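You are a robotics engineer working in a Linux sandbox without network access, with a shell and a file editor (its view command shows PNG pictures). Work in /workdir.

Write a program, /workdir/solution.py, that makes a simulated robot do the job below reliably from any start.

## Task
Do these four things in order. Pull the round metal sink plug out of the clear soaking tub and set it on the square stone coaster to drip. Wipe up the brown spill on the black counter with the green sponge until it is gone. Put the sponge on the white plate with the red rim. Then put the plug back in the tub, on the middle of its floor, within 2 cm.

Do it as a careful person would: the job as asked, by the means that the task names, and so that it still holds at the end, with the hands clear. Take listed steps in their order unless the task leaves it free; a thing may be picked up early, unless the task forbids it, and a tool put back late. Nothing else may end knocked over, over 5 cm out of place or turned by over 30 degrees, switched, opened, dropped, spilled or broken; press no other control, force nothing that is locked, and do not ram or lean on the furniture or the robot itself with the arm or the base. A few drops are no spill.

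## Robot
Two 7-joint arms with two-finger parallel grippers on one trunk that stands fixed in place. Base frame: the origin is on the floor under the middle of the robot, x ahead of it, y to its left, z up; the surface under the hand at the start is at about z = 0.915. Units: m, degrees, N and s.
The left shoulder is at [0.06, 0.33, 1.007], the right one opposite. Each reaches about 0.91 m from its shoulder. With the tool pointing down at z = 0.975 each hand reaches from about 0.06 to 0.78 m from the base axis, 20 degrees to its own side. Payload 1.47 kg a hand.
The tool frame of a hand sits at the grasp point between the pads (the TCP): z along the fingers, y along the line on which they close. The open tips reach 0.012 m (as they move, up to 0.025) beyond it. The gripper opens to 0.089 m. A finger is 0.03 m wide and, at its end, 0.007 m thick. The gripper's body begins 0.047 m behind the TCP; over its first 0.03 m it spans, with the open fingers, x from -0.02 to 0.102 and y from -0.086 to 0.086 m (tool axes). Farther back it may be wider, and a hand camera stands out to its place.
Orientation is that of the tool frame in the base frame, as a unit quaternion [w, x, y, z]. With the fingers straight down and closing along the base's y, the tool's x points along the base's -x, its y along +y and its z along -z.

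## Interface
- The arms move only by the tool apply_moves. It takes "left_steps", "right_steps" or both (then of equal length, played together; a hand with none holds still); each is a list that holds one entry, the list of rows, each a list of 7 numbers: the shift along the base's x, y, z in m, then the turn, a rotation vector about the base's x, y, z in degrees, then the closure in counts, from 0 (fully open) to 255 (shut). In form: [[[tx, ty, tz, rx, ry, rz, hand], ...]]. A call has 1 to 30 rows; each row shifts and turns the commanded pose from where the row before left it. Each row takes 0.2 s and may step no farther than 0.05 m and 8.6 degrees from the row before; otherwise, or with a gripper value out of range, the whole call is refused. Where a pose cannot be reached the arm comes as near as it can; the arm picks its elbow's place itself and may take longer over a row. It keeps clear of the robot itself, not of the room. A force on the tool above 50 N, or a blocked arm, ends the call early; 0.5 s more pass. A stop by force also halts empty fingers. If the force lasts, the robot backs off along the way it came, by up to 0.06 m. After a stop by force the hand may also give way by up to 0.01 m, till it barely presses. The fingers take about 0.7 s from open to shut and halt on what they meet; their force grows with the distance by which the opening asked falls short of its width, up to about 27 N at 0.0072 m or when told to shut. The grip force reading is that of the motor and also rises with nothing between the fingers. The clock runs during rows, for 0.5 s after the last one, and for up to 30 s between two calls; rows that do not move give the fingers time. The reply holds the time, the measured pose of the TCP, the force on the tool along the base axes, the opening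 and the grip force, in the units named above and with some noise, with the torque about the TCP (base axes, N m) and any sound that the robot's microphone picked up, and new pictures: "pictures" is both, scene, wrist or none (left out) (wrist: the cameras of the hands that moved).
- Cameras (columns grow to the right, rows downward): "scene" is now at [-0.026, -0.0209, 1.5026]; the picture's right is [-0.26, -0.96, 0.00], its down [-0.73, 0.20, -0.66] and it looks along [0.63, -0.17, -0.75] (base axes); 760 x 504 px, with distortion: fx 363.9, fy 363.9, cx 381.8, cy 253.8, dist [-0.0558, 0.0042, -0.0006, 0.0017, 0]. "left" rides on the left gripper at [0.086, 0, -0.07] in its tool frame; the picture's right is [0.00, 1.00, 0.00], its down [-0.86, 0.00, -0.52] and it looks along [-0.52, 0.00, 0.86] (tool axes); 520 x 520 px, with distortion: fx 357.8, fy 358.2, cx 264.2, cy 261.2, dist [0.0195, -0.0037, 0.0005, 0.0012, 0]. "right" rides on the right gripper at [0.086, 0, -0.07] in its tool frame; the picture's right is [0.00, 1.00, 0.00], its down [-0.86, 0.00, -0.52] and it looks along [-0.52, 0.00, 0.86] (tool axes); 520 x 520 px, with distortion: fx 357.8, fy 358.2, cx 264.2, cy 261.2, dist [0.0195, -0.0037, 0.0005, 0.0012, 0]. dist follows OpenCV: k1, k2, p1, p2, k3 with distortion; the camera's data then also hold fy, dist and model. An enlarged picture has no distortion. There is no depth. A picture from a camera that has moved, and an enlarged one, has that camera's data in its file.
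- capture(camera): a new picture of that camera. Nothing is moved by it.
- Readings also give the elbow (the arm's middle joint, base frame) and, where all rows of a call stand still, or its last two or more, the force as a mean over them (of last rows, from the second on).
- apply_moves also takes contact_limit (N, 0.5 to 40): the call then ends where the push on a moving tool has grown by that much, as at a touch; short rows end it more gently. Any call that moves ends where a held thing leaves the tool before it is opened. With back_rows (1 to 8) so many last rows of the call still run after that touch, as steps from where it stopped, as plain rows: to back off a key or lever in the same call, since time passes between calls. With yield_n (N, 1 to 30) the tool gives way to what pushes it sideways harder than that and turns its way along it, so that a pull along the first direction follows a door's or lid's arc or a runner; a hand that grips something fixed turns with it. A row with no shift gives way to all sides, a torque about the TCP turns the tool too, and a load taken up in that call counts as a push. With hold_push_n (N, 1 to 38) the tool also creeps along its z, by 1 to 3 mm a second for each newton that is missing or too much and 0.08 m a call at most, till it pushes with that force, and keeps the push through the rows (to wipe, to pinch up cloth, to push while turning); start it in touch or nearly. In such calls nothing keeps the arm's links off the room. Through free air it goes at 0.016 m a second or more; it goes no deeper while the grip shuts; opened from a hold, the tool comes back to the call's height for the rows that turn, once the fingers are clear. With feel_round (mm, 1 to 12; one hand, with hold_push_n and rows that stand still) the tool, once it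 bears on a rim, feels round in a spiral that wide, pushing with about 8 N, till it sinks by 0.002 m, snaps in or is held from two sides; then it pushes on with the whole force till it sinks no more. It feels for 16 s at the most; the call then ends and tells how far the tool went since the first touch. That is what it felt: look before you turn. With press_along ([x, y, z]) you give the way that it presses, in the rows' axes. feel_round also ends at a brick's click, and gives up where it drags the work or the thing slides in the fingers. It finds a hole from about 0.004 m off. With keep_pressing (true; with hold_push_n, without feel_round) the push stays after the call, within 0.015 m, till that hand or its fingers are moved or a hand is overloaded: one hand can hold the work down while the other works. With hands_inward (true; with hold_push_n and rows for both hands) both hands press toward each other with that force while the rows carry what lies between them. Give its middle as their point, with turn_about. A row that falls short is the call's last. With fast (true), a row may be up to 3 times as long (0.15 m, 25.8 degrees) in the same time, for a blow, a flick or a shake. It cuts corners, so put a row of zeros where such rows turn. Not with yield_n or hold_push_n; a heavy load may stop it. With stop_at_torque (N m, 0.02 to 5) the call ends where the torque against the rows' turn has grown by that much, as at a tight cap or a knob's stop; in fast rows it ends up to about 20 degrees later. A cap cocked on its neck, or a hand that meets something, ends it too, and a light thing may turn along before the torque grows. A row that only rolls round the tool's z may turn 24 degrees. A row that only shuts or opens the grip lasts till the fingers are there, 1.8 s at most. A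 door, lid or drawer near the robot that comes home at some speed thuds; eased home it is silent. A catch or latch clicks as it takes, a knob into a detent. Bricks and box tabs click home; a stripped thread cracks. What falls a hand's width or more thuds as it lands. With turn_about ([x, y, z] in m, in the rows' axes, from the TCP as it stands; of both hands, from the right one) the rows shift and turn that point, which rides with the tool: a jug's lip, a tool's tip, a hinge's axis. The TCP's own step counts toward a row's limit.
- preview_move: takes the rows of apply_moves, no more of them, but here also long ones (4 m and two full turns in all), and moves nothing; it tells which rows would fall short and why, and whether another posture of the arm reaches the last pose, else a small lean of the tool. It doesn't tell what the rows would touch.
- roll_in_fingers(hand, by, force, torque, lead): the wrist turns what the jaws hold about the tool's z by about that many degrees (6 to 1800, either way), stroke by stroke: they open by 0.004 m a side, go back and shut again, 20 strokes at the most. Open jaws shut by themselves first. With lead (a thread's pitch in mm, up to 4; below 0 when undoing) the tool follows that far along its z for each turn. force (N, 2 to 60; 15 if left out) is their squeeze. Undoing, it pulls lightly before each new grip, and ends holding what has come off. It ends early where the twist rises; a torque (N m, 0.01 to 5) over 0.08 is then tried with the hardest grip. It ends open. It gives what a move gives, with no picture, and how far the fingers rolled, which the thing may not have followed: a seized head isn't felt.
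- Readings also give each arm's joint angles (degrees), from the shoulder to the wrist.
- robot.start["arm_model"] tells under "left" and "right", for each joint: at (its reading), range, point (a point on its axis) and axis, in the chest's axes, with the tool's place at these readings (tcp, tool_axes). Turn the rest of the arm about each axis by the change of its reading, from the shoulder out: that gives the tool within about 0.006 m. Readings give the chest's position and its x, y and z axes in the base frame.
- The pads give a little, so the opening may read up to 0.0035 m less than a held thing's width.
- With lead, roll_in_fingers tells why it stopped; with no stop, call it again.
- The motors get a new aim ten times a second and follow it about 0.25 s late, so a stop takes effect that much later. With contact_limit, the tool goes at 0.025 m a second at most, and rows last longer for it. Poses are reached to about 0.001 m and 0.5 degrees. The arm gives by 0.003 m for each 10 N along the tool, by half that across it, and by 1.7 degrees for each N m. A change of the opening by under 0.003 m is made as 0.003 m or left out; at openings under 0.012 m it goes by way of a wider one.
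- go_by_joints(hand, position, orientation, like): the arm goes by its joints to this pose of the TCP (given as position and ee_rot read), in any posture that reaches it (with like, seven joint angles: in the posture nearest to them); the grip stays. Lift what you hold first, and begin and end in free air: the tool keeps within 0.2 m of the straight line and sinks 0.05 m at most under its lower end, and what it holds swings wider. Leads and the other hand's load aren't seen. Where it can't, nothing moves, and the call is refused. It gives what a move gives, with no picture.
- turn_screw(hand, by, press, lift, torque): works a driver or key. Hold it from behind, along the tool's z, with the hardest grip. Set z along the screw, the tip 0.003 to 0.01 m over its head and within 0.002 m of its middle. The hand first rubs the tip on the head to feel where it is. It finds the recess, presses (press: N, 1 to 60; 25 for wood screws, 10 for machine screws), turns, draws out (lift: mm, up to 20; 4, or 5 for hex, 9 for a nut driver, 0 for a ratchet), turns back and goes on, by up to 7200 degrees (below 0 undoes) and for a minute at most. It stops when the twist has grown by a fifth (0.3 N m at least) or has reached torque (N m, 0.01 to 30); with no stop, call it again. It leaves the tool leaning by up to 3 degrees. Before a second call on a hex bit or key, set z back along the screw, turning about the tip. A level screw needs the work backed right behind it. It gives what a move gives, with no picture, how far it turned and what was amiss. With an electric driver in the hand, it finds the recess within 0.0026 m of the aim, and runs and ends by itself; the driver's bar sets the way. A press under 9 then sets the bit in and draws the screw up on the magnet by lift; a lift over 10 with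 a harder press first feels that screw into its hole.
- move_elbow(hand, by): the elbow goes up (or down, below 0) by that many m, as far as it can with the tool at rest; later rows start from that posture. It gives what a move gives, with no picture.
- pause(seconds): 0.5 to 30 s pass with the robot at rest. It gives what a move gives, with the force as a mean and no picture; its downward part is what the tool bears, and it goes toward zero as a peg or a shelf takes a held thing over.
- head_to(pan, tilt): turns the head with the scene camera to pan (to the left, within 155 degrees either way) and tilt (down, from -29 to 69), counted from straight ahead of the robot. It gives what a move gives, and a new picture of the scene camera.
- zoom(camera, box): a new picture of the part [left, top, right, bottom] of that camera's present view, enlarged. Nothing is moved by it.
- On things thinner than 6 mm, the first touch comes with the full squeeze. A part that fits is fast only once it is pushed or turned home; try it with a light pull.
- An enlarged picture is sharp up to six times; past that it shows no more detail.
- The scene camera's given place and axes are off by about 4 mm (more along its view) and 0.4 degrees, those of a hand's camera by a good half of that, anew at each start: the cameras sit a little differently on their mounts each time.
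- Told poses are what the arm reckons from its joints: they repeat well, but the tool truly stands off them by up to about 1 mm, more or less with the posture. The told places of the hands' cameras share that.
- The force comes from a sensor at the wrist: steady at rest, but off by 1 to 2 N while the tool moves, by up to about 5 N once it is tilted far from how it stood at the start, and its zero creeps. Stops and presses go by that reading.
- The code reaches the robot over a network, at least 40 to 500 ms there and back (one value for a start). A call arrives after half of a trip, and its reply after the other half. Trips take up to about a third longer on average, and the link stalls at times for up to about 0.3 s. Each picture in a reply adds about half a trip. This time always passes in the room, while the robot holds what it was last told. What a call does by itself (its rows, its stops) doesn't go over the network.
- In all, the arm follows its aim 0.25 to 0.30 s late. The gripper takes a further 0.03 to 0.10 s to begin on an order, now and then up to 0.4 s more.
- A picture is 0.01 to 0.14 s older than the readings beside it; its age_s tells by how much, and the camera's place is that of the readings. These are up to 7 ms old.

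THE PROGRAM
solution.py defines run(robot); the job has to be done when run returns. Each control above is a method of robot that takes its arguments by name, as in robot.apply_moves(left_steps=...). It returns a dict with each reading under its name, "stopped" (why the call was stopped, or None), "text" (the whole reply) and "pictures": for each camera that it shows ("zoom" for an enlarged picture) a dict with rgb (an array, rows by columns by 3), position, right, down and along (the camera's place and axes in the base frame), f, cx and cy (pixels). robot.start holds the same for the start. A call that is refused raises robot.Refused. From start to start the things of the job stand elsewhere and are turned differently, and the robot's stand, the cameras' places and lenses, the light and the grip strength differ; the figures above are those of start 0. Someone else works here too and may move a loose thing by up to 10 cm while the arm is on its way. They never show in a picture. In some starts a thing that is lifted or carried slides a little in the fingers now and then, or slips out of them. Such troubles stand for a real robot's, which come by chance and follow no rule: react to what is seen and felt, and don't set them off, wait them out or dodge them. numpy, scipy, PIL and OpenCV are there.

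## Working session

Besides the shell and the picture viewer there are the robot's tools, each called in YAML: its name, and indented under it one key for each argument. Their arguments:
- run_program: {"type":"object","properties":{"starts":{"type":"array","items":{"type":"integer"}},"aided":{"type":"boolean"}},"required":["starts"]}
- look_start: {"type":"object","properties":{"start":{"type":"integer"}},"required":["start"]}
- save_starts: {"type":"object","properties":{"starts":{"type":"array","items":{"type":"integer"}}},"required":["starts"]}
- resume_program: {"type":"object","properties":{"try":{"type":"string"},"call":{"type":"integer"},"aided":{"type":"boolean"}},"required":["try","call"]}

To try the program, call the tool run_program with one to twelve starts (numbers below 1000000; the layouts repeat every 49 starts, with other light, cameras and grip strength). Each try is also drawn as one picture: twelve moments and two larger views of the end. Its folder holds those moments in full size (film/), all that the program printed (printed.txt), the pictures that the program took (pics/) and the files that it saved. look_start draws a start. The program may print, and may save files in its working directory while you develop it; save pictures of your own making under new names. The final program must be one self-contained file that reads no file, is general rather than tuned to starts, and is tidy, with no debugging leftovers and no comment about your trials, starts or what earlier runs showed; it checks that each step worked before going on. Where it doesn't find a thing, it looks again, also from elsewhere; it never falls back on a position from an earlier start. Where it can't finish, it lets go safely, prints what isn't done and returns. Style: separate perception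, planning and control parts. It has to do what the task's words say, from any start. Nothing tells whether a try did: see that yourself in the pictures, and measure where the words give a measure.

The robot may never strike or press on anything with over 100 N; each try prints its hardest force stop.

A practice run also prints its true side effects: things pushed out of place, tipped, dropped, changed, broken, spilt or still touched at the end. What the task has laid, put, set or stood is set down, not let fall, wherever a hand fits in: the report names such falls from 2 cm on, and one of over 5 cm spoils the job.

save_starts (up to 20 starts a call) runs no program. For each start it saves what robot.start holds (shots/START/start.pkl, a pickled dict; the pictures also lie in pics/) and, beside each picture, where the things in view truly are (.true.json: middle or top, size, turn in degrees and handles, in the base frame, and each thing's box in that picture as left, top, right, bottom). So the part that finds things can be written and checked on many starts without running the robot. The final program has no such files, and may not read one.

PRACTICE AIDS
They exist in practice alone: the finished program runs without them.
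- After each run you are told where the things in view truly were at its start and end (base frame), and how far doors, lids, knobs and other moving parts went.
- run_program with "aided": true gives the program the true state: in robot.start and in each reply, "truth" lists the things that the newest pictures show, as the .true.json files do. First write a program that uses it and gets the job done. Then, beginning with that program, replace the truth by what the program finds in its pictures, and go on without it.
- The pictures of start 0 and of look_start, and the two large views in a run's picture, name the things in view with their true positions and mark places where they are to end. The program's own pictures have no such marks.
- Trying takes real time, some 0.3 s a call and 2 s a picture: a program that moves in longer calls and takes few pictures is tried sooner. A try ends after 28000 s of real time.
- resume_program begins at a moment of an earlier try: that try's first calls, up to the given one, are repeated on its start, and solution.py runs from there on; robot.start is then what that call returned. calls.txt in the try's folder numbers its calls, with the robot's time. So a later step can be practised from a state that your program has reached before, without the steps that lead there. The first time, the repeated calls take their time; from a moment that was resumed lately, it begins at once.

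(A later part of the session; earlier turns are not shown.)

```bash
cd /workdir; ls runs | tail -20; cat runs/020_start57/log.txt | head -150
```

```text
015_start38
015_start39
016_start33
017_start131
017_start22
017_start33
017_start71
017_start82
019_start120
019_start180
019_start229
019_start278
019_start31
019_start33
019_start57
019_start82
020_start57
020_start80
020_start82
020_start9
  #1 t5 l n23  p[0.1994, 0.5805, 1.2296] F[0.1, 0.6, -0.1] w0.0887 ff0.1 q4 97 q7 -35 el[-0.08, 0.35, 1.27] 
   SURVEY plate [0.322, -0.108] score 0.85 err [-11, 2]
   SURVEY coaster [0.262, 0.143] score 0.90 err [-10, -1]
   SURVEY sponge [0.661, 0.276] score 0.84 err [-19, -4]
   SURVEY tub [0.633, 0.066] score 0.60 err [-15, -4]
   FIND v2 plug near [0.633, 0.066] foot 0.919 -> [0.639, 0.069] yaw 0 score 0.66 err [-9, -1] 
  #4 t16 l n12  p[0.3703, 0.2796, 1.0946] F[0.0, -0.1, 0.1] w0.0887 ff0.0 q4 145 q7 -3 el[-0.14, 0.34, 1.23] 
  #6 t19 l n11  p[0.6394, 0.0691, 1.0623] F[-0.3, 0.2, 0.1] w0.0403 ff0.0 q4 46 q7 4 el[0.27, 0.25, 1.2] 
   FIND v4 tub near [0.633, 0.066] foot 0.915 -> [0.641, 0.07] yaw 90 score 0.87 err [-7, 0] 
   FIND v4 plug near [0.647, 0.073] foot 0.919 -> [0.643, 0.072] yaw 0 score 0.69 err [-5, 2] 
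  #8 t24 l n2  p[0.643, 0.0717, 1.0026] F[0.0, 0.1, -0.4] w0.0403 ff0.0 q4 62 q7 4 el[0.26, 0.26, 1.21] 
   FIND v5 plug near [0.643, 0.072] foot 0.919 -> [0.64, 0.073] yaw 0 score 0.69 err [-8, 3] 
  #10 t25 l n1  p[0.6413, 0.0731, 1.0024] F[0.0, 0.1, 0.0] w0.0403 ff0.0 q4 63 q7 5 el[0.26, 0.27, 1.22] 
  #11 t29 l n17 {'contact_limit': 4.0} p[0.641, 0.0729, 0.9527] F[0.2, 0.1, 0.1] w0.0403 ff0.0 q4 72 q7 5 el[0.26, 0.27, 1.22] 
  #12 t30 l n2  p[0.641, 0.0729, 0.9525] F[0.2, 0.2, 0.1] w0.0203 ff27.7 q4 72 q7 5 el[0.26, 0.27, 1.22] 
  #13 t32 l n6  p[0.6407, 0.0729, 1.0325] F[0.3, 0.1, -0.9] w0.0200 ff28.6 q4 56 q7 4 el[0.26, 0.26, 1.21] 
  #14 t34 l n5  p[0.6426, 0.07, 1.0327] F[0.3, 0.0, -0.8] w0.0200 ff28.0 q4 54 q7 -32 el[0.27, 0.26, 1.21] 
  #15 t40 l n25 {'contact_limit': 3.0} p[0.6423, 0.0698, 0.9575] F[-0.1, -0.1, -0.2] w0.0200 ff28.0 q4 69 q7 -31 el[0.27, 0.27, 1.21] 
  #16 t42 l n11 {'contact_limit': 2.0} p[0.642, 0.1011, 0.9588] F[0.1, 0.0, -0.4] w0.0200 ff27.8 q4 74 q7 -34 el[0.26, 0.29, 1.22] 
  #17 t43 l n5 {'contact_limit': 3.0} p[0.6422, 0.1007, 0.9565] F[0.4, -0.1, 0.2] w0.0200 ff28.3 q4 74 q7 -34 el[0.26, 0.29, 1.22] touch
  #18 t45 l n2  p[0.6422, 0.1007, 0.9565] F[-0.1, -0.1, 0.2] w0.0295 ff0.0 q4 74 q7 -33 el[0.26, 0.29, 1.22] 
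  #19 t47 l n6  p[0.6424, 0.1017, 1.0661] F[-0.1, 0.1, -0.3] w0.0295 ff0.1 q4 51 q7 -35 el[0.27, 0.27, 1.21] 
   INJECT case (0, 0.031) 0
  #20 t48 l n1  p[0.6415, 0.1005, 1.0624] F[-0.1, -0.1, 0.2] w0.0396 ff0.1 q4 53 q7 -34 el[0.26, 0.27, 1.22] 
   truth plug [0.648, 0.07, 0.932] -> [0.646, 0.093, 0.932] tilt 0
   FIND v6 tub near [0.641, 0.07] foot 0.915 -> [0.645, 0.076] yaw 90 score 0.88 err [-3, 6] 
   FIND v6 plug near [0.646, 0.106] foot 0.919 -> [0.641, 0.099] yaw 0 score 0.73 err [-5, 6] 
  #22 t52 l n3  p[0.6408, 0.0989, 1.0023] F[0.4, 0.4, -0.3] w0.0396 ff0.1 q4 67 q7 -15 el[0.26, 0.28, 1.23] 
   FIND v7 plug near [0.641, 0.099] foot 0.919 -> [0.639, 0.098] yaw 0 score 0.73 err [-7, 5] 
  #24 t53 l n1  p[0.6391, 0.0978, 1.0023] F[0.7, 0.1, -0.4] w0.0396 ff0.1 q4 68 q7 -15 el[0.25, 0.28, 1.23] 
  #25 t54 l n2  p[0.6392, 0.0979, 1.0026] F[0.3, 0.1, 0.2] w0.0295 ff0.1 q4 69 q7 -15 el[0.25, 0.28, 1.23] 
  #26 t58 l n17 {'contact_limit': 4.0} p[0.639, 0.0979, 0.9535] F[0.2, 0.0, 0.3] w0.0295 ff0.0 q4 76 q7 -15 el[0.26, 0.28, 1.23] 
  #27 t60 l n2  p[0.6389, 0.0979, 0.9533] F[0.2, 0.2, 0.1] w0.0209 ff28.1 q4 76 q7 -15 el[0.26, 0.28, 1.23] 
took (0, 0.031) 0 z 0.9533 turn -20 tub [0.645 0.076]
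  #28 t62 l n6  p[0.6388, 0.098, 1.0326] F[0.0, 0.0, -1.0] w0.0209 ff27.5 q4 61 q7 -15 el[0.26, 0.27, 1.22] 
  #29 t63 l n6  p[0.6457, 0.0748, 1.0334] F[0.4, 0.2, -0.3] w0.0209 ff27.9 q4 53 q7 26 el[0.27, 0.25, 1.21] 
  #30 t69 l n25 {'contact_limit': 3.0} p[0.6461, 0.0752, 0.9595] F[0.3, 0.3, -0.2] w0.0209 ff27.6 q4 69 q7 26 el[0.26, 0.26, 1.22] 
  #31 t72 l n12 {'contact_limit': 2.0} p[0.6592, 0.0993, 0.9588] F[0.1, -0.1, -0.2] w0.0209 ff28.1 q4 68 q7 23 el[0.27, 0.27, 1.21] touch
  #32 t74 l n5 {'contact_limit': 3.0} p[0.6604, 0.1025, 0.9535] F[0.1, 0.1, 0.3] w0.0209 ff27.8 q4 69 q7 23 el[0.27, 0.27, 1.21] touch
  #33 t75 l n2  p[0.6604, 0.1024, 0.9535] F[0.1, 0.0, 0.3] w0.0304 ff0.0 q4 69 q7 23 el[0.27, 0.27, 1.21] 
  #34 t76 l n6  p[0.659, 0.1027, 1.0625] F[0.3, 0.1, 0.0] w0.0304 ff0.0 q4 44 q7 22 el[0.28, 0.26, 1.2] 
   INJECT case (0.016, 0.029) 0
  #35 t78 l n1  p[0.6611, 0.1028, 1.0632] F[0.0, 0.1, 0.0] w0.0403 ff0.0 q4 44 q7 22 el[0.28, 0.26, 1.2] 
   truth plug [0.646, 0.093, 0.932] -> [0.668, 0.101, 0.932] tilt 0
   FIND v8 tub near [0.645, 0.076] foot 0.915 -> [0.643, 0.072] yaw 90 score 0.82 err [-7, 1] 
   FIND v8 plug near [0.659, 0.099] foot 0.919 -> [0.66, 0.101] yaw 0 score 0.73 err [-8, 0] 
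  #37 t83 l n9  p[0.6597, 0.1002, 1.0026] F[0.1, 0.2, -0.1] w0.0403 ff0.1 q4 60 q7 -15 el[0.27, 0.27, 1.21] 
   FIND v9 plug near [0.66, 0.101] foot 0.919 -> [0.661, 0.106] yaw 0 score 0.70 err [-7, 5] 
  #39 t86 l n11  p[0.661, 0.1059, 1.003] F[-0.1, 0.4, 0.2] w0.0403 ff0.1 q4 59 q7 -64 el[0.28, 0.28, 1.21] 
  #40 t87 l n2  p[0.6611, 0.1057, 1.002] F[-0.1, 0.3, 0.4] w0.0304 ff0.1 q4 59 q7 -64 el[0.28, 0.28, 1.21] 
  #41 t91 l n17 {'contact_limit': 4.0} p[0.6618, 0.1061, 0.9698] F[0.1, 0.2, 0.0] w0.0304 ff0.1 q4 66 q7 -63 el[0.27, 0.29, 1.21] touch
Trying again: the fingers met something above the plug.
  #42 t92 l n3  p[0.6601, 0.1059, 1.0629] F[0.2, 0.1, 0.0] w0.0403 ff0.1 q4 44 q7 -65 el[0.28, 0.27, 1.2] 
   FIND v10 tub near [0.643, 0.072] foot 0.915 -> [0.649, 0.076] yaw 90 score 0.85 err [-1, 5] 
   FIND v10 plug near [0.666, 0.11] foot 0.919 -> [0.666, 0.107] yaw 0 score 0.75 err [-1, 6] 
  #44 t98 l n15  p[0.6657, 0.107, 1.0024] F[0.0, 0.1, 0.2] w0.0403 ff0.0 q4 58 q7 22 el[0.27, 0.26, 1.21] 
   FIND v11 plug near [0.666, 0.107] foot 0.919 -> [0.658, 0.101] yaw 0 score 0.64 err [-9, 0] 
  #46 t101 l n11  p[0.6588, 0.1014, 1.0018] F[0.3, 0.2, 0.2] w0.0403 ff0.0 q4 60 q7 70 el[0.26, 0.25, 1.21] 
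  #47 t102 l n2  p[0.6588, 0.1013, 1.0022] F[0.0, 0.3, -0.1] w0.0295 ff0.0 q4 60 q7 70 el[0.26, 0.25, 1.21] 
  #48 t106 l n17 {'contact_limit': 4.0} p[0.6596, 0.1004, 0.9694] F[0.4, 0.1, 0.3] w0.0295 ff0.2 q4 66 q7 70 el[0.26, 0.25, 1.21] touch
Trying again: the fingers met something above the plug.
  #49 t107 l n3  p[0.6578, 0.1022, 1.0633] F[0.0, 0.3, 0.2] w0.0403 ff0.0 q4 46 q7 70 el[0.27, 0.25, 1.2] 
   FIND v12 tub near [0.649, 0.076] foot 0.915 -> [0.647, 0.067] yaw 90 score 0.83 err [-3, -4] 
   FIND v12 plug near [0.656, 0.091] foot 0.919 -> [0.662, 0.096] yaw 0 score 0.72 err [-5, -5] 
  #51 t114 l n15  p[0.6612, 0.0959, 1.0018] F[0.1, 0.3, 0.3] w0.0403 ff0.0 q4 59 q7 -16 el[0.27, 0.27, 1.21] 
   FIND v13 plug near [0.662, 0.096] foot 0.919 -> [0.66, 0.107] yaw 0 score 0.69 err [-7, 6] 
  #53 t118 l n11  p[0.6593, 0.1063, 1.0028] F[0.0, 0.1, -0.2] w0.0403 ff0.0 q4 61 q7 -64 el[0.27, 0.28, 1.21] 
  #54 t119 l n2  p[0.6593, 0.1063, 1.0028] F[0.0, 0.1, 0.0] w0.0295 ff0.0 q4 61 q7 -64 el[0.27, 0.28, 1.21] 
  #55 t122 l n17 {'contact_limit': 4.0} p[0.6604, 0.1065, 0.9705] F[-0.1, 0.0, 0.8] w0.0295 ff0.1 q4 67 q7 -64 el[0.27, 0.28, 1.21] touch
Trying again: the fingers met something above the plug.
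  #56 t124 l n3  p[0.6595, 0.1071, 1.0612] F[0.5, 0.4, -0.4] w0.0403 ff0.1 q4 42 q7 -65 el[0.28, 0.26, 1.19] 
   FIND v14 tub near [0.647, 0.067] foot 0.915 -> [0.648, 0.077] yaw 90 score 0.85 err [-2, 6] 
   FIND v14 plug near [0.661, 0.117] foot 0.919 -> [0.666, 0.108] yaw 0 score 0.74 err [-1, 7] 
  #58 t130 l n15  p[0.6654, 0.1084, 1.0035] F[0.5, 0.2, -0.1] w0.0403 ff0.0 q4 59 q7 22 el[0.27, 0.26, 1.21] 
   FIND v15 plug near [0.666, 0.108] foot 0.919 -> [0.658, 0.102] yaw 0 score 0.65 err [-9, 1] 
  #60 t133 l n11  p[0.6574, 0.1012, 1.0036] F[0.2, 0.3, 0.5] w0.0403 ff0.1 q4 60 q7 69 el[0.26, 0.25, 1.21] 
  #61 t134 l n2  p[0.6572, 0.1015, 1.0027] F[0.2, 0.2, 0.1] w0.0295 ff0.0 q4 60 q7 69 el[0.26, 0.25, 1.21] 
  #62 t138 l n17 {'contact_limit': 4.0} p[0.6577, 0.1005, 0.9702] F[0.4, 0.1, 0.4] w0.0295 ff0.1 q4 67 q7 69 el[0.26, 0.25, 1.22] touch
Trying again: the fingers met something above the plug.
  #63 t139 l n3  p[0.6574, 0.1033, 1.0631] F[0.0, 0.3, 0.2] w0.0403 ff0.0 q4 44 q7 69 el[0.27, 0.25, 1.2] 
   FIND v16 tub near [0.648, 0.077] foot 0.915 -> [0.646, 0.066] yaw 90 score 0.82 err [-4, -5] 
   FIND v16 plug near [0.656, 0.091] foot 0.919 -> [0.662, 0.096] yaw 0 score 0.71 err [-5, -5] 
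  #65 t146 l n15  p[0.6619, 0.0952, 1.0021] F[0.4, 0.4, 0.6] w0.0403 ff0.1 q4 58 q7 -17 el[0.27, 0.26, 1.21] 
   FIND v17 plug near [0.662, 0.096] foot 0.919 -> [0.66, 0.107] yaw 0 score 0.69 err [-7, 6] 
  #67 t150 l n11  p[0.6601, 0.1073, 1.0036] F[0.0, 0.1, 0.6] w0.0403 ff0.1 q4 60 q7 -65 el[0.27, 0.28, 1.21] 
  #68 t151 l n2  p[0.6597, 0.1071, 1.0027] F[0.1, 0.3, 0.2] w0.0295 ff0.1 q4 60 q7 -65 el[0.27, 0.28, 1.21] 
  #69 t154 l n17 {'contact_limit': 4.0} p[0.6609, 0.1071, 0.9706] F[0.1, 0.2, 0.7] w0.0295 ff0.0 q4 66 q7 -64 el[0.27, 0.28, 1.21] touch
Trying again: the fingers met something above the plug.
  #70 t155 l n3  p[0.6591, 0.1063, 1.0629] F[0.4, 0.0, 0.2] w0.0403 ff0.0 q4 44 q7 -65 el[0.28, 0.26, 1.2] 
   FIND v18 tub near [0.646, 0.066] foot 0.915 -> [0.648, 0.077] yaw 90 score 0.85 err [-2, 6] 
   FIND v18 plug near [0.662, 0.118] foot 0.919 -> [0.666, 0.108] yaw 0 score 0.75 err [-1, 7] 
  #72 t162 l n15  p[0.6647, 0.1098, 1.0018] F[0.1, 0.3, -0.2] w0.0403 ff0.0 q4 59 q7 21 el[0.27, 0.26, 1.21] 
   FIND v19 plug near [0.666, 0.108] foot 0.919 -> [0.658, 0.102] yaw 0 score 0.64 err [-9, 1] 
  #74 t166 l n11  p[0.658, 0.1008, 1.0023] F[-0.1, 0.2, 0.3] w0.0403 ff0.1 q4 60 q7 69 el[0.26, 0.25, 1.21] 
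  #75 t167 l n2  p[0.6581, 0.1007, 1.0022] F[0.0, 0.2, 0.1] w0.0295 ff0.2 q4 60 q7 69 el[0.26, 0.25, 1.21] 
  #76 t170 l n17 {'contact_limit': 4.0} p[0.6586, 0.1015, 0.9699] F[0.2, -0.1, 0.5] w0.0295 ff0.2 q4 67 q7 69 el[0.26, 0.25, 1.22] touch
Trying again: the fingers met something above the plug.
  #77 t172 l n3  p[0.6573, 0.1018, 1.0621] F[0.7, 0.0, -0.2] w0.0403 ff0.0 q4 43 q7 69 el[0.27, 0.24, 1.19] 
   FIND v20 tub near [0.648, 0.077] foot 0.915 -> [0.646, 0.066] yaw 88 score 0.83 err [-4, -5] 
   FIND v20 plug near [0.656, 0.091] foot 0.919 -> [0.661, 0.096] yaw 0 score 0.72 err [-5, -5] 
  #79 t180 l n21  p[0.6602, 0.0967, 1.0021] F[-0.2, 0.1, 0.2] w0.0403 ff0.0 q4 59 q7 -65 el[0.27, 0.27, 1.21] 
   FIND v21 plug near [0.661, 0.096] foot 0.919 -> [0.665, 0.11] yaw 0 score 0.70 err [-1, 9] 
  #81 t181 l n2  p[0.6658, 0.1096, 1.0638] F[0.1, 0.1, 0.2] w0.0403 ff0.0 q4 44 q7 -66 el[0.28, 0.27, 1.2] 
   FIND v22 tub near [0.646, 0.066] foot 0.915 -> [0.649, 0.078] yaw 90 score 0.84 err [-1, 7] 
   FIND v22 plug near [0.668, 0.121] foot 0.919 -> [0.665, 0.109] yaw 0 score 0.74 err [-1, 8] 
  #83 t185 l n2  p[0.6646, 0.1095, 1.0022] F[0.1, 0.2, -0.1] w0.0403 ff0.1 q4 58 q7 -65 el[0.28, 0.28, 1.21] 
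   FIND v23 plug near [0.665, 0.109] foot 0.919 -> [0.665, 0.11] yaw 0 score 0.69 err [-1, 9] 
  #85 t187 l n1  p[0.6654, 0.1087, 1.0013] F[0.1, 0.2, 0.1] w0.0403 ff0.1 q4 58 q7 -65 el[0.28, 0.27, 1.2] 
  #86 t188 l n2  p[0.6654, 0.109, 1.0021] F[0.5, 0.0, 0.0] w0.0295 ff0.1 q4 59 q7 -65 el[0.27, 0.27, 1.21] 
  #87 t192 l n17 {'contact_limit': 4.0} p[0.6655, 0.111, 0.9525] F[0.5, -0.1, 0.3] w0.0295 ff0.1 q4 68 q7 -65 el[0.27, 0.28, 1.21] 
  #88 t193 l n2  p[0.6653, 0.1113, 0.9521] F[0.2, 0.2, -0.1] w0.0200 ff28.1 q4 68 q7 -65 el[0.27, 0.28, 1.21] 
took (0.016, 0.029) 0 z 0.9521 turn -70 tub [0.649 0.078]
  #89 t195 l n6  p[0.6653, 0.1111, 1.0324] F[0.2, 0.0, -0.5] w0.0200 ff28.0 q4 50 q7 -66 el[0.28, 0.27, 1.2] 
  #90 t197 l n8  p[0.6487, 0.0788, 1.0319] F[0.1, 0.2, -0.3] w0.0200 ff27.5 q4 54 q7 -16 el[0.27, 0.26, 1.21] 
  #91 t203 l n25 {'contact_limit': 3.0} p[0.6481, 0.0782, 0.9572] F[0.0, 0.0, 0.0] w0.0200 ff27.7 q4 69 q7 -15 el[0.26, 0.26, 1.22] 
  #92 t206 l n12 {'contact_limit': 2.0} p[0.6324, 0.1072, 0.9576] F[0.2, 0.1, -0.1] w0.0200 ff28.2 q4 79 q7 -17 el[0.24, 0.28, 1.24] 
  #93 t208 l n5 {'contact_limit': 3.0} p[0.6323, 0.1076, 0.9523] F[0.3, 0.2, 0.4] w0.0200 ff27.4 q4 80 q7 -17 el[0.24, 0.28, 1.24] touch
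  #94 t209 l n2  p[0.6324, 0.1074, 0.9523] F[0.2, -0.9, 0.3] w0.0295 ff0.1 q4 80 q7 -17 el[0.24, 0.28, 1.24] 
  #95 t210 l n6  p[0.6319, 0.1076, 1.061] F[-0.1, 0.1, -0.2] w0.0295 ff0.1 q4 60 q7 -18 el[0.24, 0.27, 1.23] 
   INJECT case (-0.016, 0.029) 0
  #96 t211 l n1  p[0.6332, 0.1072, 1.0639] F[0.0, 0.0, 0.1] w0.0396 ff0.1 q4 58 q7 -18 el[0.25, 0.27, 1.23] 
   truth plug [0.666, 0.101, 0.932] -> [0.639, 0.103, 0.932] tilt 0
   FIND v24 tub near [0.649, 0.078] foot 0.915 -> [0.645, 0.077] yaw 90 score 0.89 err [-5, 4] 
   FIND v24 plug near [0.63, 0.106] foot 0.919 -> [0.632, 0.107] yaw 0 score 0.74 err [-7, 4] 
  #98 t218 l n15  p[0.6321, 0.1076, 1.0017] F[0.7, 0.1, 0.0] w0.0396 ff0.1 q4 73 q7 69 el[0.23, 0.26, 1.24] 
   FIND v25 plug near [0.632, 0.107] foot 0.919 -> [0.633, 0.097] yaw 0 score 0.66 err [-6, -6] 
  #100 t221 l n13  p[0.6335, 0.0969, 1.0019] F[0.4, 0.1, -0.3] w0.0396 ff0.0 q4 70 q7 2 el[0.24, 0.27, 1.23] 
  #101 t223 l n2  p[0.6335, 0.0966, 1.0028] F[0.2, 0.0, -0.1] w0.0295 ff0.1 q4 70 q7 2 el[0.24, 0.27, 1.23] 
  #102 t226 l n17 {'contact_limit': 4.0} p[0.6337, 0.0961, 0.9707] F[0.1, 0.2, 0.8] w0.0295 ff0.1 q4 75 q7 2 el[0.24, 0.27, 1.23] touch
Trying again: the fingers met something above the plug.
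  #103 t227 l n3  p[0.634, 0.0968, 1.0614] F[0.2, 0.2, -0.3] w0.0396 ff0.0 q4 57 q7 2 el[0.25, 0.26, 1.22] 
   FIND v26 tub near [0.645, 0.077] foot 0.915 -> [0.645, 0.075] yaw 90 score 0.85 err [-5, 2] 
   FIND v26 plug near [0.633, 0.095] foot 0.919 -> [0.631, 0.106] yaw 0 score 0.76 err [-8, 3] 
  #105 t232 l n12  p[0.63, 0.1062, 1.0034] F[0.1, 0.2, 0.5] w0.0396 ff0.0 q4 73 q7 69 el[0.23, 0.26, 1.24] 
   FIND v27 plug near [0.631, 0.106] foot 0.919 -> [0.633, 0.097] yaw 0 score 0.64 err [-6, -6] 
  #107 t237 l n15  p[0.6336, 0.0971, 1.0033] F[0.1, 0.4, 0.4] w0.0396 ff0.0 q4 71 q7 -8 el[0.24, 0.27, 1.24] 
  #108 t238 l n2  p[0.6334, 0.0971, 1.0019] F[0.1, 0.3, 0.1] w0.0295 ff0.1 q4 71 q7 -7 el[0.24, 0.27, 1.24] 
  #109 t241 l n17 {'contact_limit': 4.0} p[0.6334, 0.0972, 0.9704] F[-0.1, 0.4, 1.3] w0.0295 ff0.1 q4 75 q7 -7 el[0.24, 0.27, 1.23] touch
Trying again: the fingers met something above the plug.
  #110 t242 l n3  p[0.6336, 0.0971, 1.0629] F[0.1, 0.4, 0.5] w0.0396 ff0.1 q4 57 q7 -8 el[0.25, 0.26, 1.23] 
   FIND v28 tub near [0.645, 0.075] foot 0.915 -> [0.644, 0.075] yaw 90 score 0.87 err [-6, 2] 
   FIND v28 plug near [0.633, 0.096] foot 0.919 -> [0.631, 0.107] yaw 0 score 0.74 err [-8, 4] 
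  #112 t248 l n11  p[0.6298, 0.1065, 1.0031] F[0.3, 0.1, 0.4] w0.0396 ff0.0 q4 73 q7 -65 el[0.24, 0.29, 1.24] 
   FIND v29 plug near [0.631, 0.107] foot 0.919 -> [0.637, 0.111] yaw 0 score 0.70 err [-2, 8] 
  #114 t249 l n1  p[0.6376, 0.111, 1.0014] F[0.3, 0.3, 0.4] w0.0396 ff0.0 q4 70 q7 -65 el[0.25, 0.28, 1.23] 
  #115 t250 l n2  p[0.6378, 0.1109, 1.0014] F[0.3, 0.2, -0.1] w0.0295 ff0.1 q4 70 q7 -65 el[0.25, 0.28, 1.23] 
  #116 t254 l n17 {'contact_limit': 4.0} p[0.6376, 0.1107, 0.9523] F[0.4, 0.2, 0.2] w0.0295 ff0.0 q4 78 q7 -65 el[0.25, 0.29, 1.23] 
  #117 t255 l n2  p[0.6374, 0.1108, 0.9522] F[0.5, 0.4, 0.0] w0.0203 ff27.7 q4 79 q7 -65 el[0.25, 0.29, 1.23] 
took (-0.016, 0.029) 0 z 0.9522 turn -69 tub [0.644 0.075]
  #118 t257 l n6  p[0.637, 0.1106, 1.0321] F[0.3, 0.2, -0.4] w0.0203 ff27.8 q4 66 q7 -65 el[0.25, 0.28, 1.23] 
```

```bash
cd /workdir; cat src/p0_head.py src/p2_plan.py
```

```text
"""Plug onto the coaster, wipe up the spill, sponge onto the plate, plug back into the tub.

Perception: pictures are flattened onto horizontal planes and matched with shape models.
Planning:   hand poses within reach, low carrying routes, wiping strokes that spare the neighbours.
Control:    guarded moves, and the four steps, each checked and repeated where it did not work.
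"""
from collections import namedtuple
from dataclasses import dataclass, field, replace
from itertools import chain

import cv2
import numpy as np
from scipy import ndimage, sparse
from scipy.sparse.csgraph import dijkstra
from scipy.spatial.transform import Rotation

COUNTER_Z = 0.915
WORK_LOW, WORK_HIGH = (0.10, -0.62), (0.98, 0.52)
COUNTER_BLACK = np.array([44.0, 38.5, 32.5])    # red, green and blue, without a colour cast
CLIPPED = 245   # a brighter colour channel may be cut off
TRACE = 0.01    # less than this share of a puddle's brown does not show

# Sizes of the things (m); heights count from the thing's own foot.
PLUG_RADIUS, PLUG_HEIGHT, KNOB_RADIUS, KNOB_HEIGHT = 0.034, 0.027, 0.0105, 0.021
TUB_SIZE, TUB_HEIGHT, TUB_FLOOR, TUB_WALL = (0.140, 0.110), 0.060, 0.004, 0.003
COASTER_SIZE, COASTER_HEIGHT = (0.096, 0.096), 0.009
SPONGE_SIZE, SPONGE_RADIUS, SPONGE_HEIGHT = (0.096, 0.060), 0.057, 0.030
PLATE_RADIUS, PLATE_HEIGHT, PLATE_FLOOR = 0.095, 0.020, 0.006


def unit(degrees):
    return np.array([np.cos(np.radians(degrees)), np.sin(np.radians(degrees))])


def turned(points, degrees):
    c, s = unit(degrees)
    return np.asarray(points, float) @ np.array([[c, s], [-s, c]])


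def bearing(vector):
    return np.degrees(np.arctan2(vector[1], vector[0]))


def distance(a, b):
    return float(np.linalg.norm(np.asarray(a)[:2] - np.asarray(b)[:2]))


def ramp(value, zero, one):
    return np.clip((value - zero) / (one - zero), 0.0, 1.0)


# ======================================================================================
# Planning
# ======================================================================================

SIDE = {"left": 1, "right": -1}
SHOULDER = {hand: np.array([0.06, 0.33 * side, 1.007]) for hand, side in SIDE.items()}
WRIST_BACK, WRIST_ASIDE = 0.247, 0.076     # place of the wrist's middle from the TCP
SPAN_LEAST, SPAN_MOST = 0.29, 0.638        # easy range from shoulder to wrist
PLUMB_LEAST, PLUMB_MOST = 0.30, 0.655      # the same over the counter, for plumb fingers
LEAN_MOST = 55.0
STRADDLE_LEAN_MOST = 14.0                  # leaning much farther, one finger passes over the sponge
FULL_OPENING, PLUG_OPENING, NARROW_OPENING = 0.0888, 0.040, 0.030
FINGER_HALF_WIDTH = 0.015
CLUTTER_HEIGHT = 0.07
CARRY_GAP = 0.024                          # under a load; enough for it to sag in the fingers
FADE_LENGTH = 0.055                        # rubbing this far leaves a third of a film


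@dataclass
class Pose:
    """`facing` is the bearing of the hand's camera side; `lean` (degrees, x and y) tips the fingers from plumb."""
    position: np.ndarray
    facing: float
    lean: np.ndarray = field(default_factory=lambda: np.zeros(2))

    @property
    def axes(self):
        tip = Rotation.from_rotvec([self.lean[1], -self.lean[0], 0], degrees=True)
        return (tip * Rotation.from_euler("xz", [180, self.facing], degrees=True)).as_matrix()

    def to_base(self, points):
        return np.asarray(points) @ self.axes.T + self.position

    def to_tool(self, points):
        return (np.asarray(points) - self.position) @ self.axes

    def backed(self, by):
        return replace(self, position=self.position - by * self.axes[:, 2])

    def raised(self, by):
        return replace(self, position=self.position + [0, 0, by])

    def toward(self, other, share):
        return Pose(self.position + share * (other.position - self.position),
                    self.facing + share * (other.facing - self.facing),
                    self.lean + share * (other.lean - self.lean))


def outward(hand, xy):
    return bearing(np.asarray(xy)[:2] - SHOULDER[hand][:2])


def nearest_turn(angle, to, period=360.0):
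    return to + (angle - to + period / 2) % period - period / 2


def span(hand, pose):
    """Distance from the shoulder to the wrist."""
    along = pose.axes[:, 2]
    arm = pose.position - WRIST_BACK * along - SHOULDER[hand]
    axial = arm @ along
    return np.hypot(axial, np.linalg.norm(arm - axial * along) - WRIST_ASIDE)


def leaned_to_reach(hand, pose):
    """The pose, with the fingers leaning away from the shoulder as far as the reach calls for."""
    step = 0.5 * unit(outward(hand, pose.position))
    while span(hand, pose) > SPAN_MOST and np.linalg.norm(pose.lean) < LEAN_MOST:
        pose = replace(pose, lean=pose.lean + step)
    return pose


def lean_needed(hand, xy, z):
    return float(np.linalg.norm(leaned_to_reach(hand, Pose(np.array([*xy, z]), 0.0)).lean))


def strain(hand, places, z):
    """How awkward it is for a hand to work at all of these places."""
    lean = max(lean_needed(hand, xy, z) for xy in places)
    spans = [span(hand, Pose(np.array([*xy, z]), 0.0, lean * unit(outward(hand, xy)))) for xy in places]
    return lean + 400 * (max(0.0, SPAN_LEAST - min(spans)) + max(0.0, max(spans) - SPAN_MOST))


def tip_reach(opening):
    """How far the fingertips stand beyond the TCP."""
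    return np.interp(opening, [0.0, 0.02, 0.033, 0.047, 0.061, 0.075, 0.089],
                     [0.0245, 0.025, 0.0246, 0.0232, 0.0204, 0.017, 0.012])


def finger_points(opening):
    """Convex outlines of the two fingers, in tool axes."""
    inner, tip = opening / 2 - 0.002, tip_reach(opening) + 0.002
    profile = [(inner, tip), (inner + 0.013, tip), (inner, -0.05), (inner + 0.05, -0.05), (inner + 0.025, -0.005)]
    return [np.array([(x, side * y, z) for x in (-0.018, 0.018) for y, z in profile]) for side in (-1, 1)]


def prism(xy, low, high):
    return np.array([(*point, z) for point in xy for z in (low, high)])


def rim_room(pose, tub):
    """How far the fingers, opened for the plug, keep off the tub's rim."""
    outer = PLUG_OPENING / 2 + 0.02
    corners = pose.to_base([(x * FINGER_HALF_WIDTH, y * outer, 0) for x in (-1, 1) for y in (-1, 1)])
    along = pose.axes[:, 2]
    gaps = tub.gap((corners + np.outer(tub.foot + TUB_HEIGHT - corners[:, 2], along / along[2]))[:, :2])
    return -gaps.max() - TUB_WALL if tub.gap(pose.position[:2]) < 0 else gaps.min()


def plug_grasp(hand, plug, lean, tub):
    """Fingers on both sides of the knob, their tips just clear of the disc, turned as far as the tub calls for."""
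    ahead = outward(hand, plug.xy)
    cos, sin = unit(lean)
    grasps = []
    for turn in sorted(range(-90, 91, 10), key=abs):
        pose = Pose(np.array([*plug.xy, plug.foot + KNOB_HEIGHT]), ahead + turn, lean * unit(ahead))
        low_side = np.abs(unit(turn)) @ (FINGER_HALF_WIDTH, NARROW_OPENING / 2 + 0.007)
        grasps.append(pose.backed(tip_reach(0.02) - (KNOB_HEIGHT - 0.0085 - low_side * sin) / cos))
    return max(grasps, key=lambda grasp: min(rim_room(grasp, tub), 0.003))


def sponge_grasp(hand, sponge):
    """Fingers across the middle of the sponge, the camera rather to the arm's own side; leaning only to reach."""
    facing = nearest_turn(sponge.yaw, outward(hand, sponge.xy) + 30 * SIDE[hand], 180.0)
    pose = leaned_to_reach(hand, Pose(np.array([*sponge.xy, sponge.foot + 0.032]), facing))
    tips = [(x, y * (opening / 2 + 0.007), tip_reach(opening)) for opening in (0.045, 0.06, 0.075)
            for x in (-FINGER_HALF_WIDTH, FINGER_HALF_WIDTH) for y in (-1, 1)]
    pose = pose.raised(max(0.0, sponge.foot + 0.002 - pose.to_base(tips)[:, 2].min()))
    back = (pose.position[2] - sponge.foot - SPONGE_HEIGHT / 2) * np.radians(pose.lean)
    return replace(pose, position=pose.position - [*back, 0])


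def too_far_to_grasp(hand, sponge):
    return sponge.foot == COUNTER_Z and lean_needed(hand, sponge.xy, COUNTER_Z + 0.034) > STRADDLE_LEAN_MOST


def sponge_press(hand, xy):
    """Narrow fingers that rest with the near edge of their tips on the middle of a sponge at xy."""
    top = np.array([*xy, COUNTER_Z + SPONGE_HEIGHT])
    pose = Pose(top, outward(hand, xy))
    for _ in range(4):
        edge = pose.to_base([-FINGER_HALF_WIDTH, 0, tip_reach(NARROW_OPENING)])
        pose = leaned_to_reach(hand, replace(pose, position=pose.position + top - edge))
    return pose


def sponge_approach(hand, sponge):
    return sponge_press(hand, sponge.xy) if too_far_to_grasp(hand, sponge) else sponge_grasp(hand, sponge)


@dataclass
class Load:
    """A thing in a hand, in tool axes."""
    name: str
    hand: str
    foot: np.ndarray      # middle of its underside
    hull: np.ndarray
    lean: np.ndarray      # the hand's lean, seen from its facing, that keeps the thing level
    radius: float

    @classmethod
    def taken(cls, hand, thing, pose):
        if thing.name == "plug":
            outline, height, radius = [PLUG_RADIUS * unit(a) for a in range(0, 360, 30)], 0.006, PLUG_RADIUS
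        else:
            corners = np.array([(1, 1), (1, -1), (-1, -1), (-1, 1)]) * SPONGE_SIZE / 2
            outline, height, radius = turned(corners, thing.yaw), SPONGE_HEIGHT, SPONGE_RADIUS
        hull = prism(thing.xy + outline, thing.foot, thing.foot + height)
        return cls(thing.name, hand, pose.to_tool([*thing.xy, thing.foot]), pose.to_tool(hull),
                   turned(pose.lean, -pose.facing), radius)

    def place(self, pose):
        """Where the thing is with the hand at this pose, and the z of its lowest point."""
        return pose.to_base(self.foot)[:2], pose.to_base(self.hull)[:, 2].min()

    def pose_at(self, xy, z, facing):
        """The hand's pose that brings the thing over xy, with its lowest point at z."""
        pose = Pose(np.array([*xy, z]), facing, turned(self.lean, facing))
        for _ in range(3):
            at, lowest = self.place(pose)
            pose = replace(pose, position=pose.position + [*(xy - at), z - lowest])
            pose = leaned_to_reach(self.hand, pose)
        return pose


def support_z(things, xy):
    """Height of what a thing at xy stands on."""
    floors = {"tub": TUB_FLOOR, "coaster": COASTER_HEIGHT, "plate": PLATE_FLOOR}
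    under = [floors[t.name] for t in things if t.name in floors and t.gap(xy) < 0]
    return COUNTER_Z + max(under, default=0.0)


def resampled(path, step):
    path = np.asarray(path, float)
    along = np.concatenate([[0], np.cumsum(np.linalg.norm(np.diff(path, axis=0), axis=1))])
    marks = np.linspace(0, along[-1], max(2, int(np.ceil(along[-1] / step)) + 1))
    return np.stack([np.interp(marks, along, column) for column in path.T], axis=-1)


def height_map(terrain, things, radius):
    """For each place of a load of this radius, the top of whatever would be under it."""
    top = np.where(terrain.chart.gap_to(terrain.clutter) < radius, COUNTER_Z + CLUTTER_HEIGHT, COUNTER_Z)
    for thing in things:
        near = thing.gap(terrain.chart.xy) < radius + thing.doubt
        top[near] = np.maximum(top[near], thing.foot + MODELS[thing.name].height)
    return top


def plan_route(terrain, things, radius, start, goal):
    """Points (x, y, z of the load's underside) of a low way that avoids tall things and the counter's edge."""
    chart = terrain.chart
    top = height_map(terrain, things, radius + 0.015)
    roomy = ndimage.uniform_filter(top, 7) - COUNTER_Z
    cost = 1 + 60 * (top - COUNTER_Z + roomy) + 8 * ramp(terrain.inside, 0.10, 0.0)
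    number = np.arange(cost.size).reshape(chart.shape)
    links = []
    for di, dj in [(0, 1), (1, -1), (1, 0), (1, 1), (1, 2), (1, -2), (2, 1), (2, -1)]:
        here = number[:-2, 2:-2].ravel()
        there = here + di * chart.shape[1] + dj
        links.append((np.hypot(di, dj) * (cost.flat[here] + cost.flat[there]), here, there))
    weights, heres, theres = map(np.concatenate, zip(*links))
    graph = sparse.csr_matrix((weights, (heres, theres)), shape=(cost.size, cost.size))
    before = dijkstra(graph, False, number[chart.index(goal)], True)[1]
    path, node = [start], before[number[chart.index(start)]]
    while node >= 0:
        path.append(chart.xy.reshape(-1, 2)[node])
        node = before[node]
    path = resampled(path + [goal], 0.005)
    path[1:-1] = ndimage.uniform_filter1d(path, 5, axis=0, mode="nearest")[1:-1]
    z = top[chart.index(path)] + CARRY_GAP
    return np.column_stack([path, ndimage.maximum_filter1d(z, 11, mode="nearest")])


def free_spot(terrain, things, spill, near, hands):
    """The nearest bare place for the sponge where these hands can take it with plumb fingers."""
    chart = terrain.chart
    fit = (height_map(terrain, things, 0.07) <= COUNTER_Z) & (height_map(terrain, things, 0.085) < COUNTER_Z + 0.025)
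    fit &= (terrain.inside > 0.08) & (chart.gap_to(chart.marked(spill)) > 0.06)
    for hand in hands:
        out = np.linalg.norm(chart.xy - SHOULDER[hand][:2], axis=-1)
        fit &= (out > PLUMB_LEAST) & (out < PLUMB_MOST)
    places = chart.xy[fit]
    return places[np.linalg.norm(places - near, axis=1).argmin()] if len(places) else None


Wipe = namedtuple("Wipe", "facing path left")


def plan_wipe(chart, dirt, low_blocks, tall_blocks, facings):
    """The zigzag, over all facings, that leaves the least of `dirt`; it skirts what is blocked."""
    local = Chart.around((0, 0), 0.08, chart.cell).xy
    points = chart.xy[dirt >= min(TRACE / 2, dirt.max())]
    best, least = None, np.inf
    for facing in facings:
        sole = box(SPONGE_SIZE)(turned(local, -facing))
        knuckles = box((0.04, 0.11))(turned(local, -facing))
        barred = (correlate(low_blocks | tall_blocks, sole < 0.001) + correlate(tall_blocks, knuckles < 0)) > 0.5
        if barred.all():
            continue
        nearest = ndimage.distance_transform_edt(barred, return_distances=False, return_indices=True)
        path = zigzag(points, facing)
        if chart.gap_to(barred)[chart.index(path[0])] > chart.gap_to(barred)[chart.index(path[-1])]:
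            path = path[::-1]
        for _ in range(5):
            path = resampled(path, 0.004)
            cells = chart.index(path)
            path = np.where(barred[cells][:, None], chart.xy[nearest[0][cells], nearest[1][cells]], path)
        travel = np.zeros(chart.shape)
        np.add.at(travel, chart.index(path[1:]), np.linalg.norm(np.diff(path, axis=0), axis=1))
        left = dirt * np.exp(-correlate(travel, sole < -0.003) / FADE_LENGTH)
        badness = left.sum() + 0.002 * dirt.sum() * abs(facing - facings[0]) / 90
        if badness < least:
            best, least = Wipe(facing, path, left), badness
    return best


def zigzag(points, facing):
    """Overlapping lanes along the sponge's length that cover the points."""
    along, across = turned(points, -facing).T
    low, high = across.min() + 0.008, across.max() - 0.008
    middle = (low + high) / 2
    half = max((high - low) / 2, 0.008)
    path = []
    for k, lane in enumerate(np.linspace(middle - half, middle + half, int(np.ceil(2 * half / 0.022)) + 1)):
        under = along[np.abs(across - lane) < SPONGE_SIZE[1] / 2]
        if len(under):
            ends = [(under.min() - 0.012, lane), (under.max() + 0.012, lane)]
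            path += ends[::-1] if k % 2 else ends
    return turned(path, facing)
```

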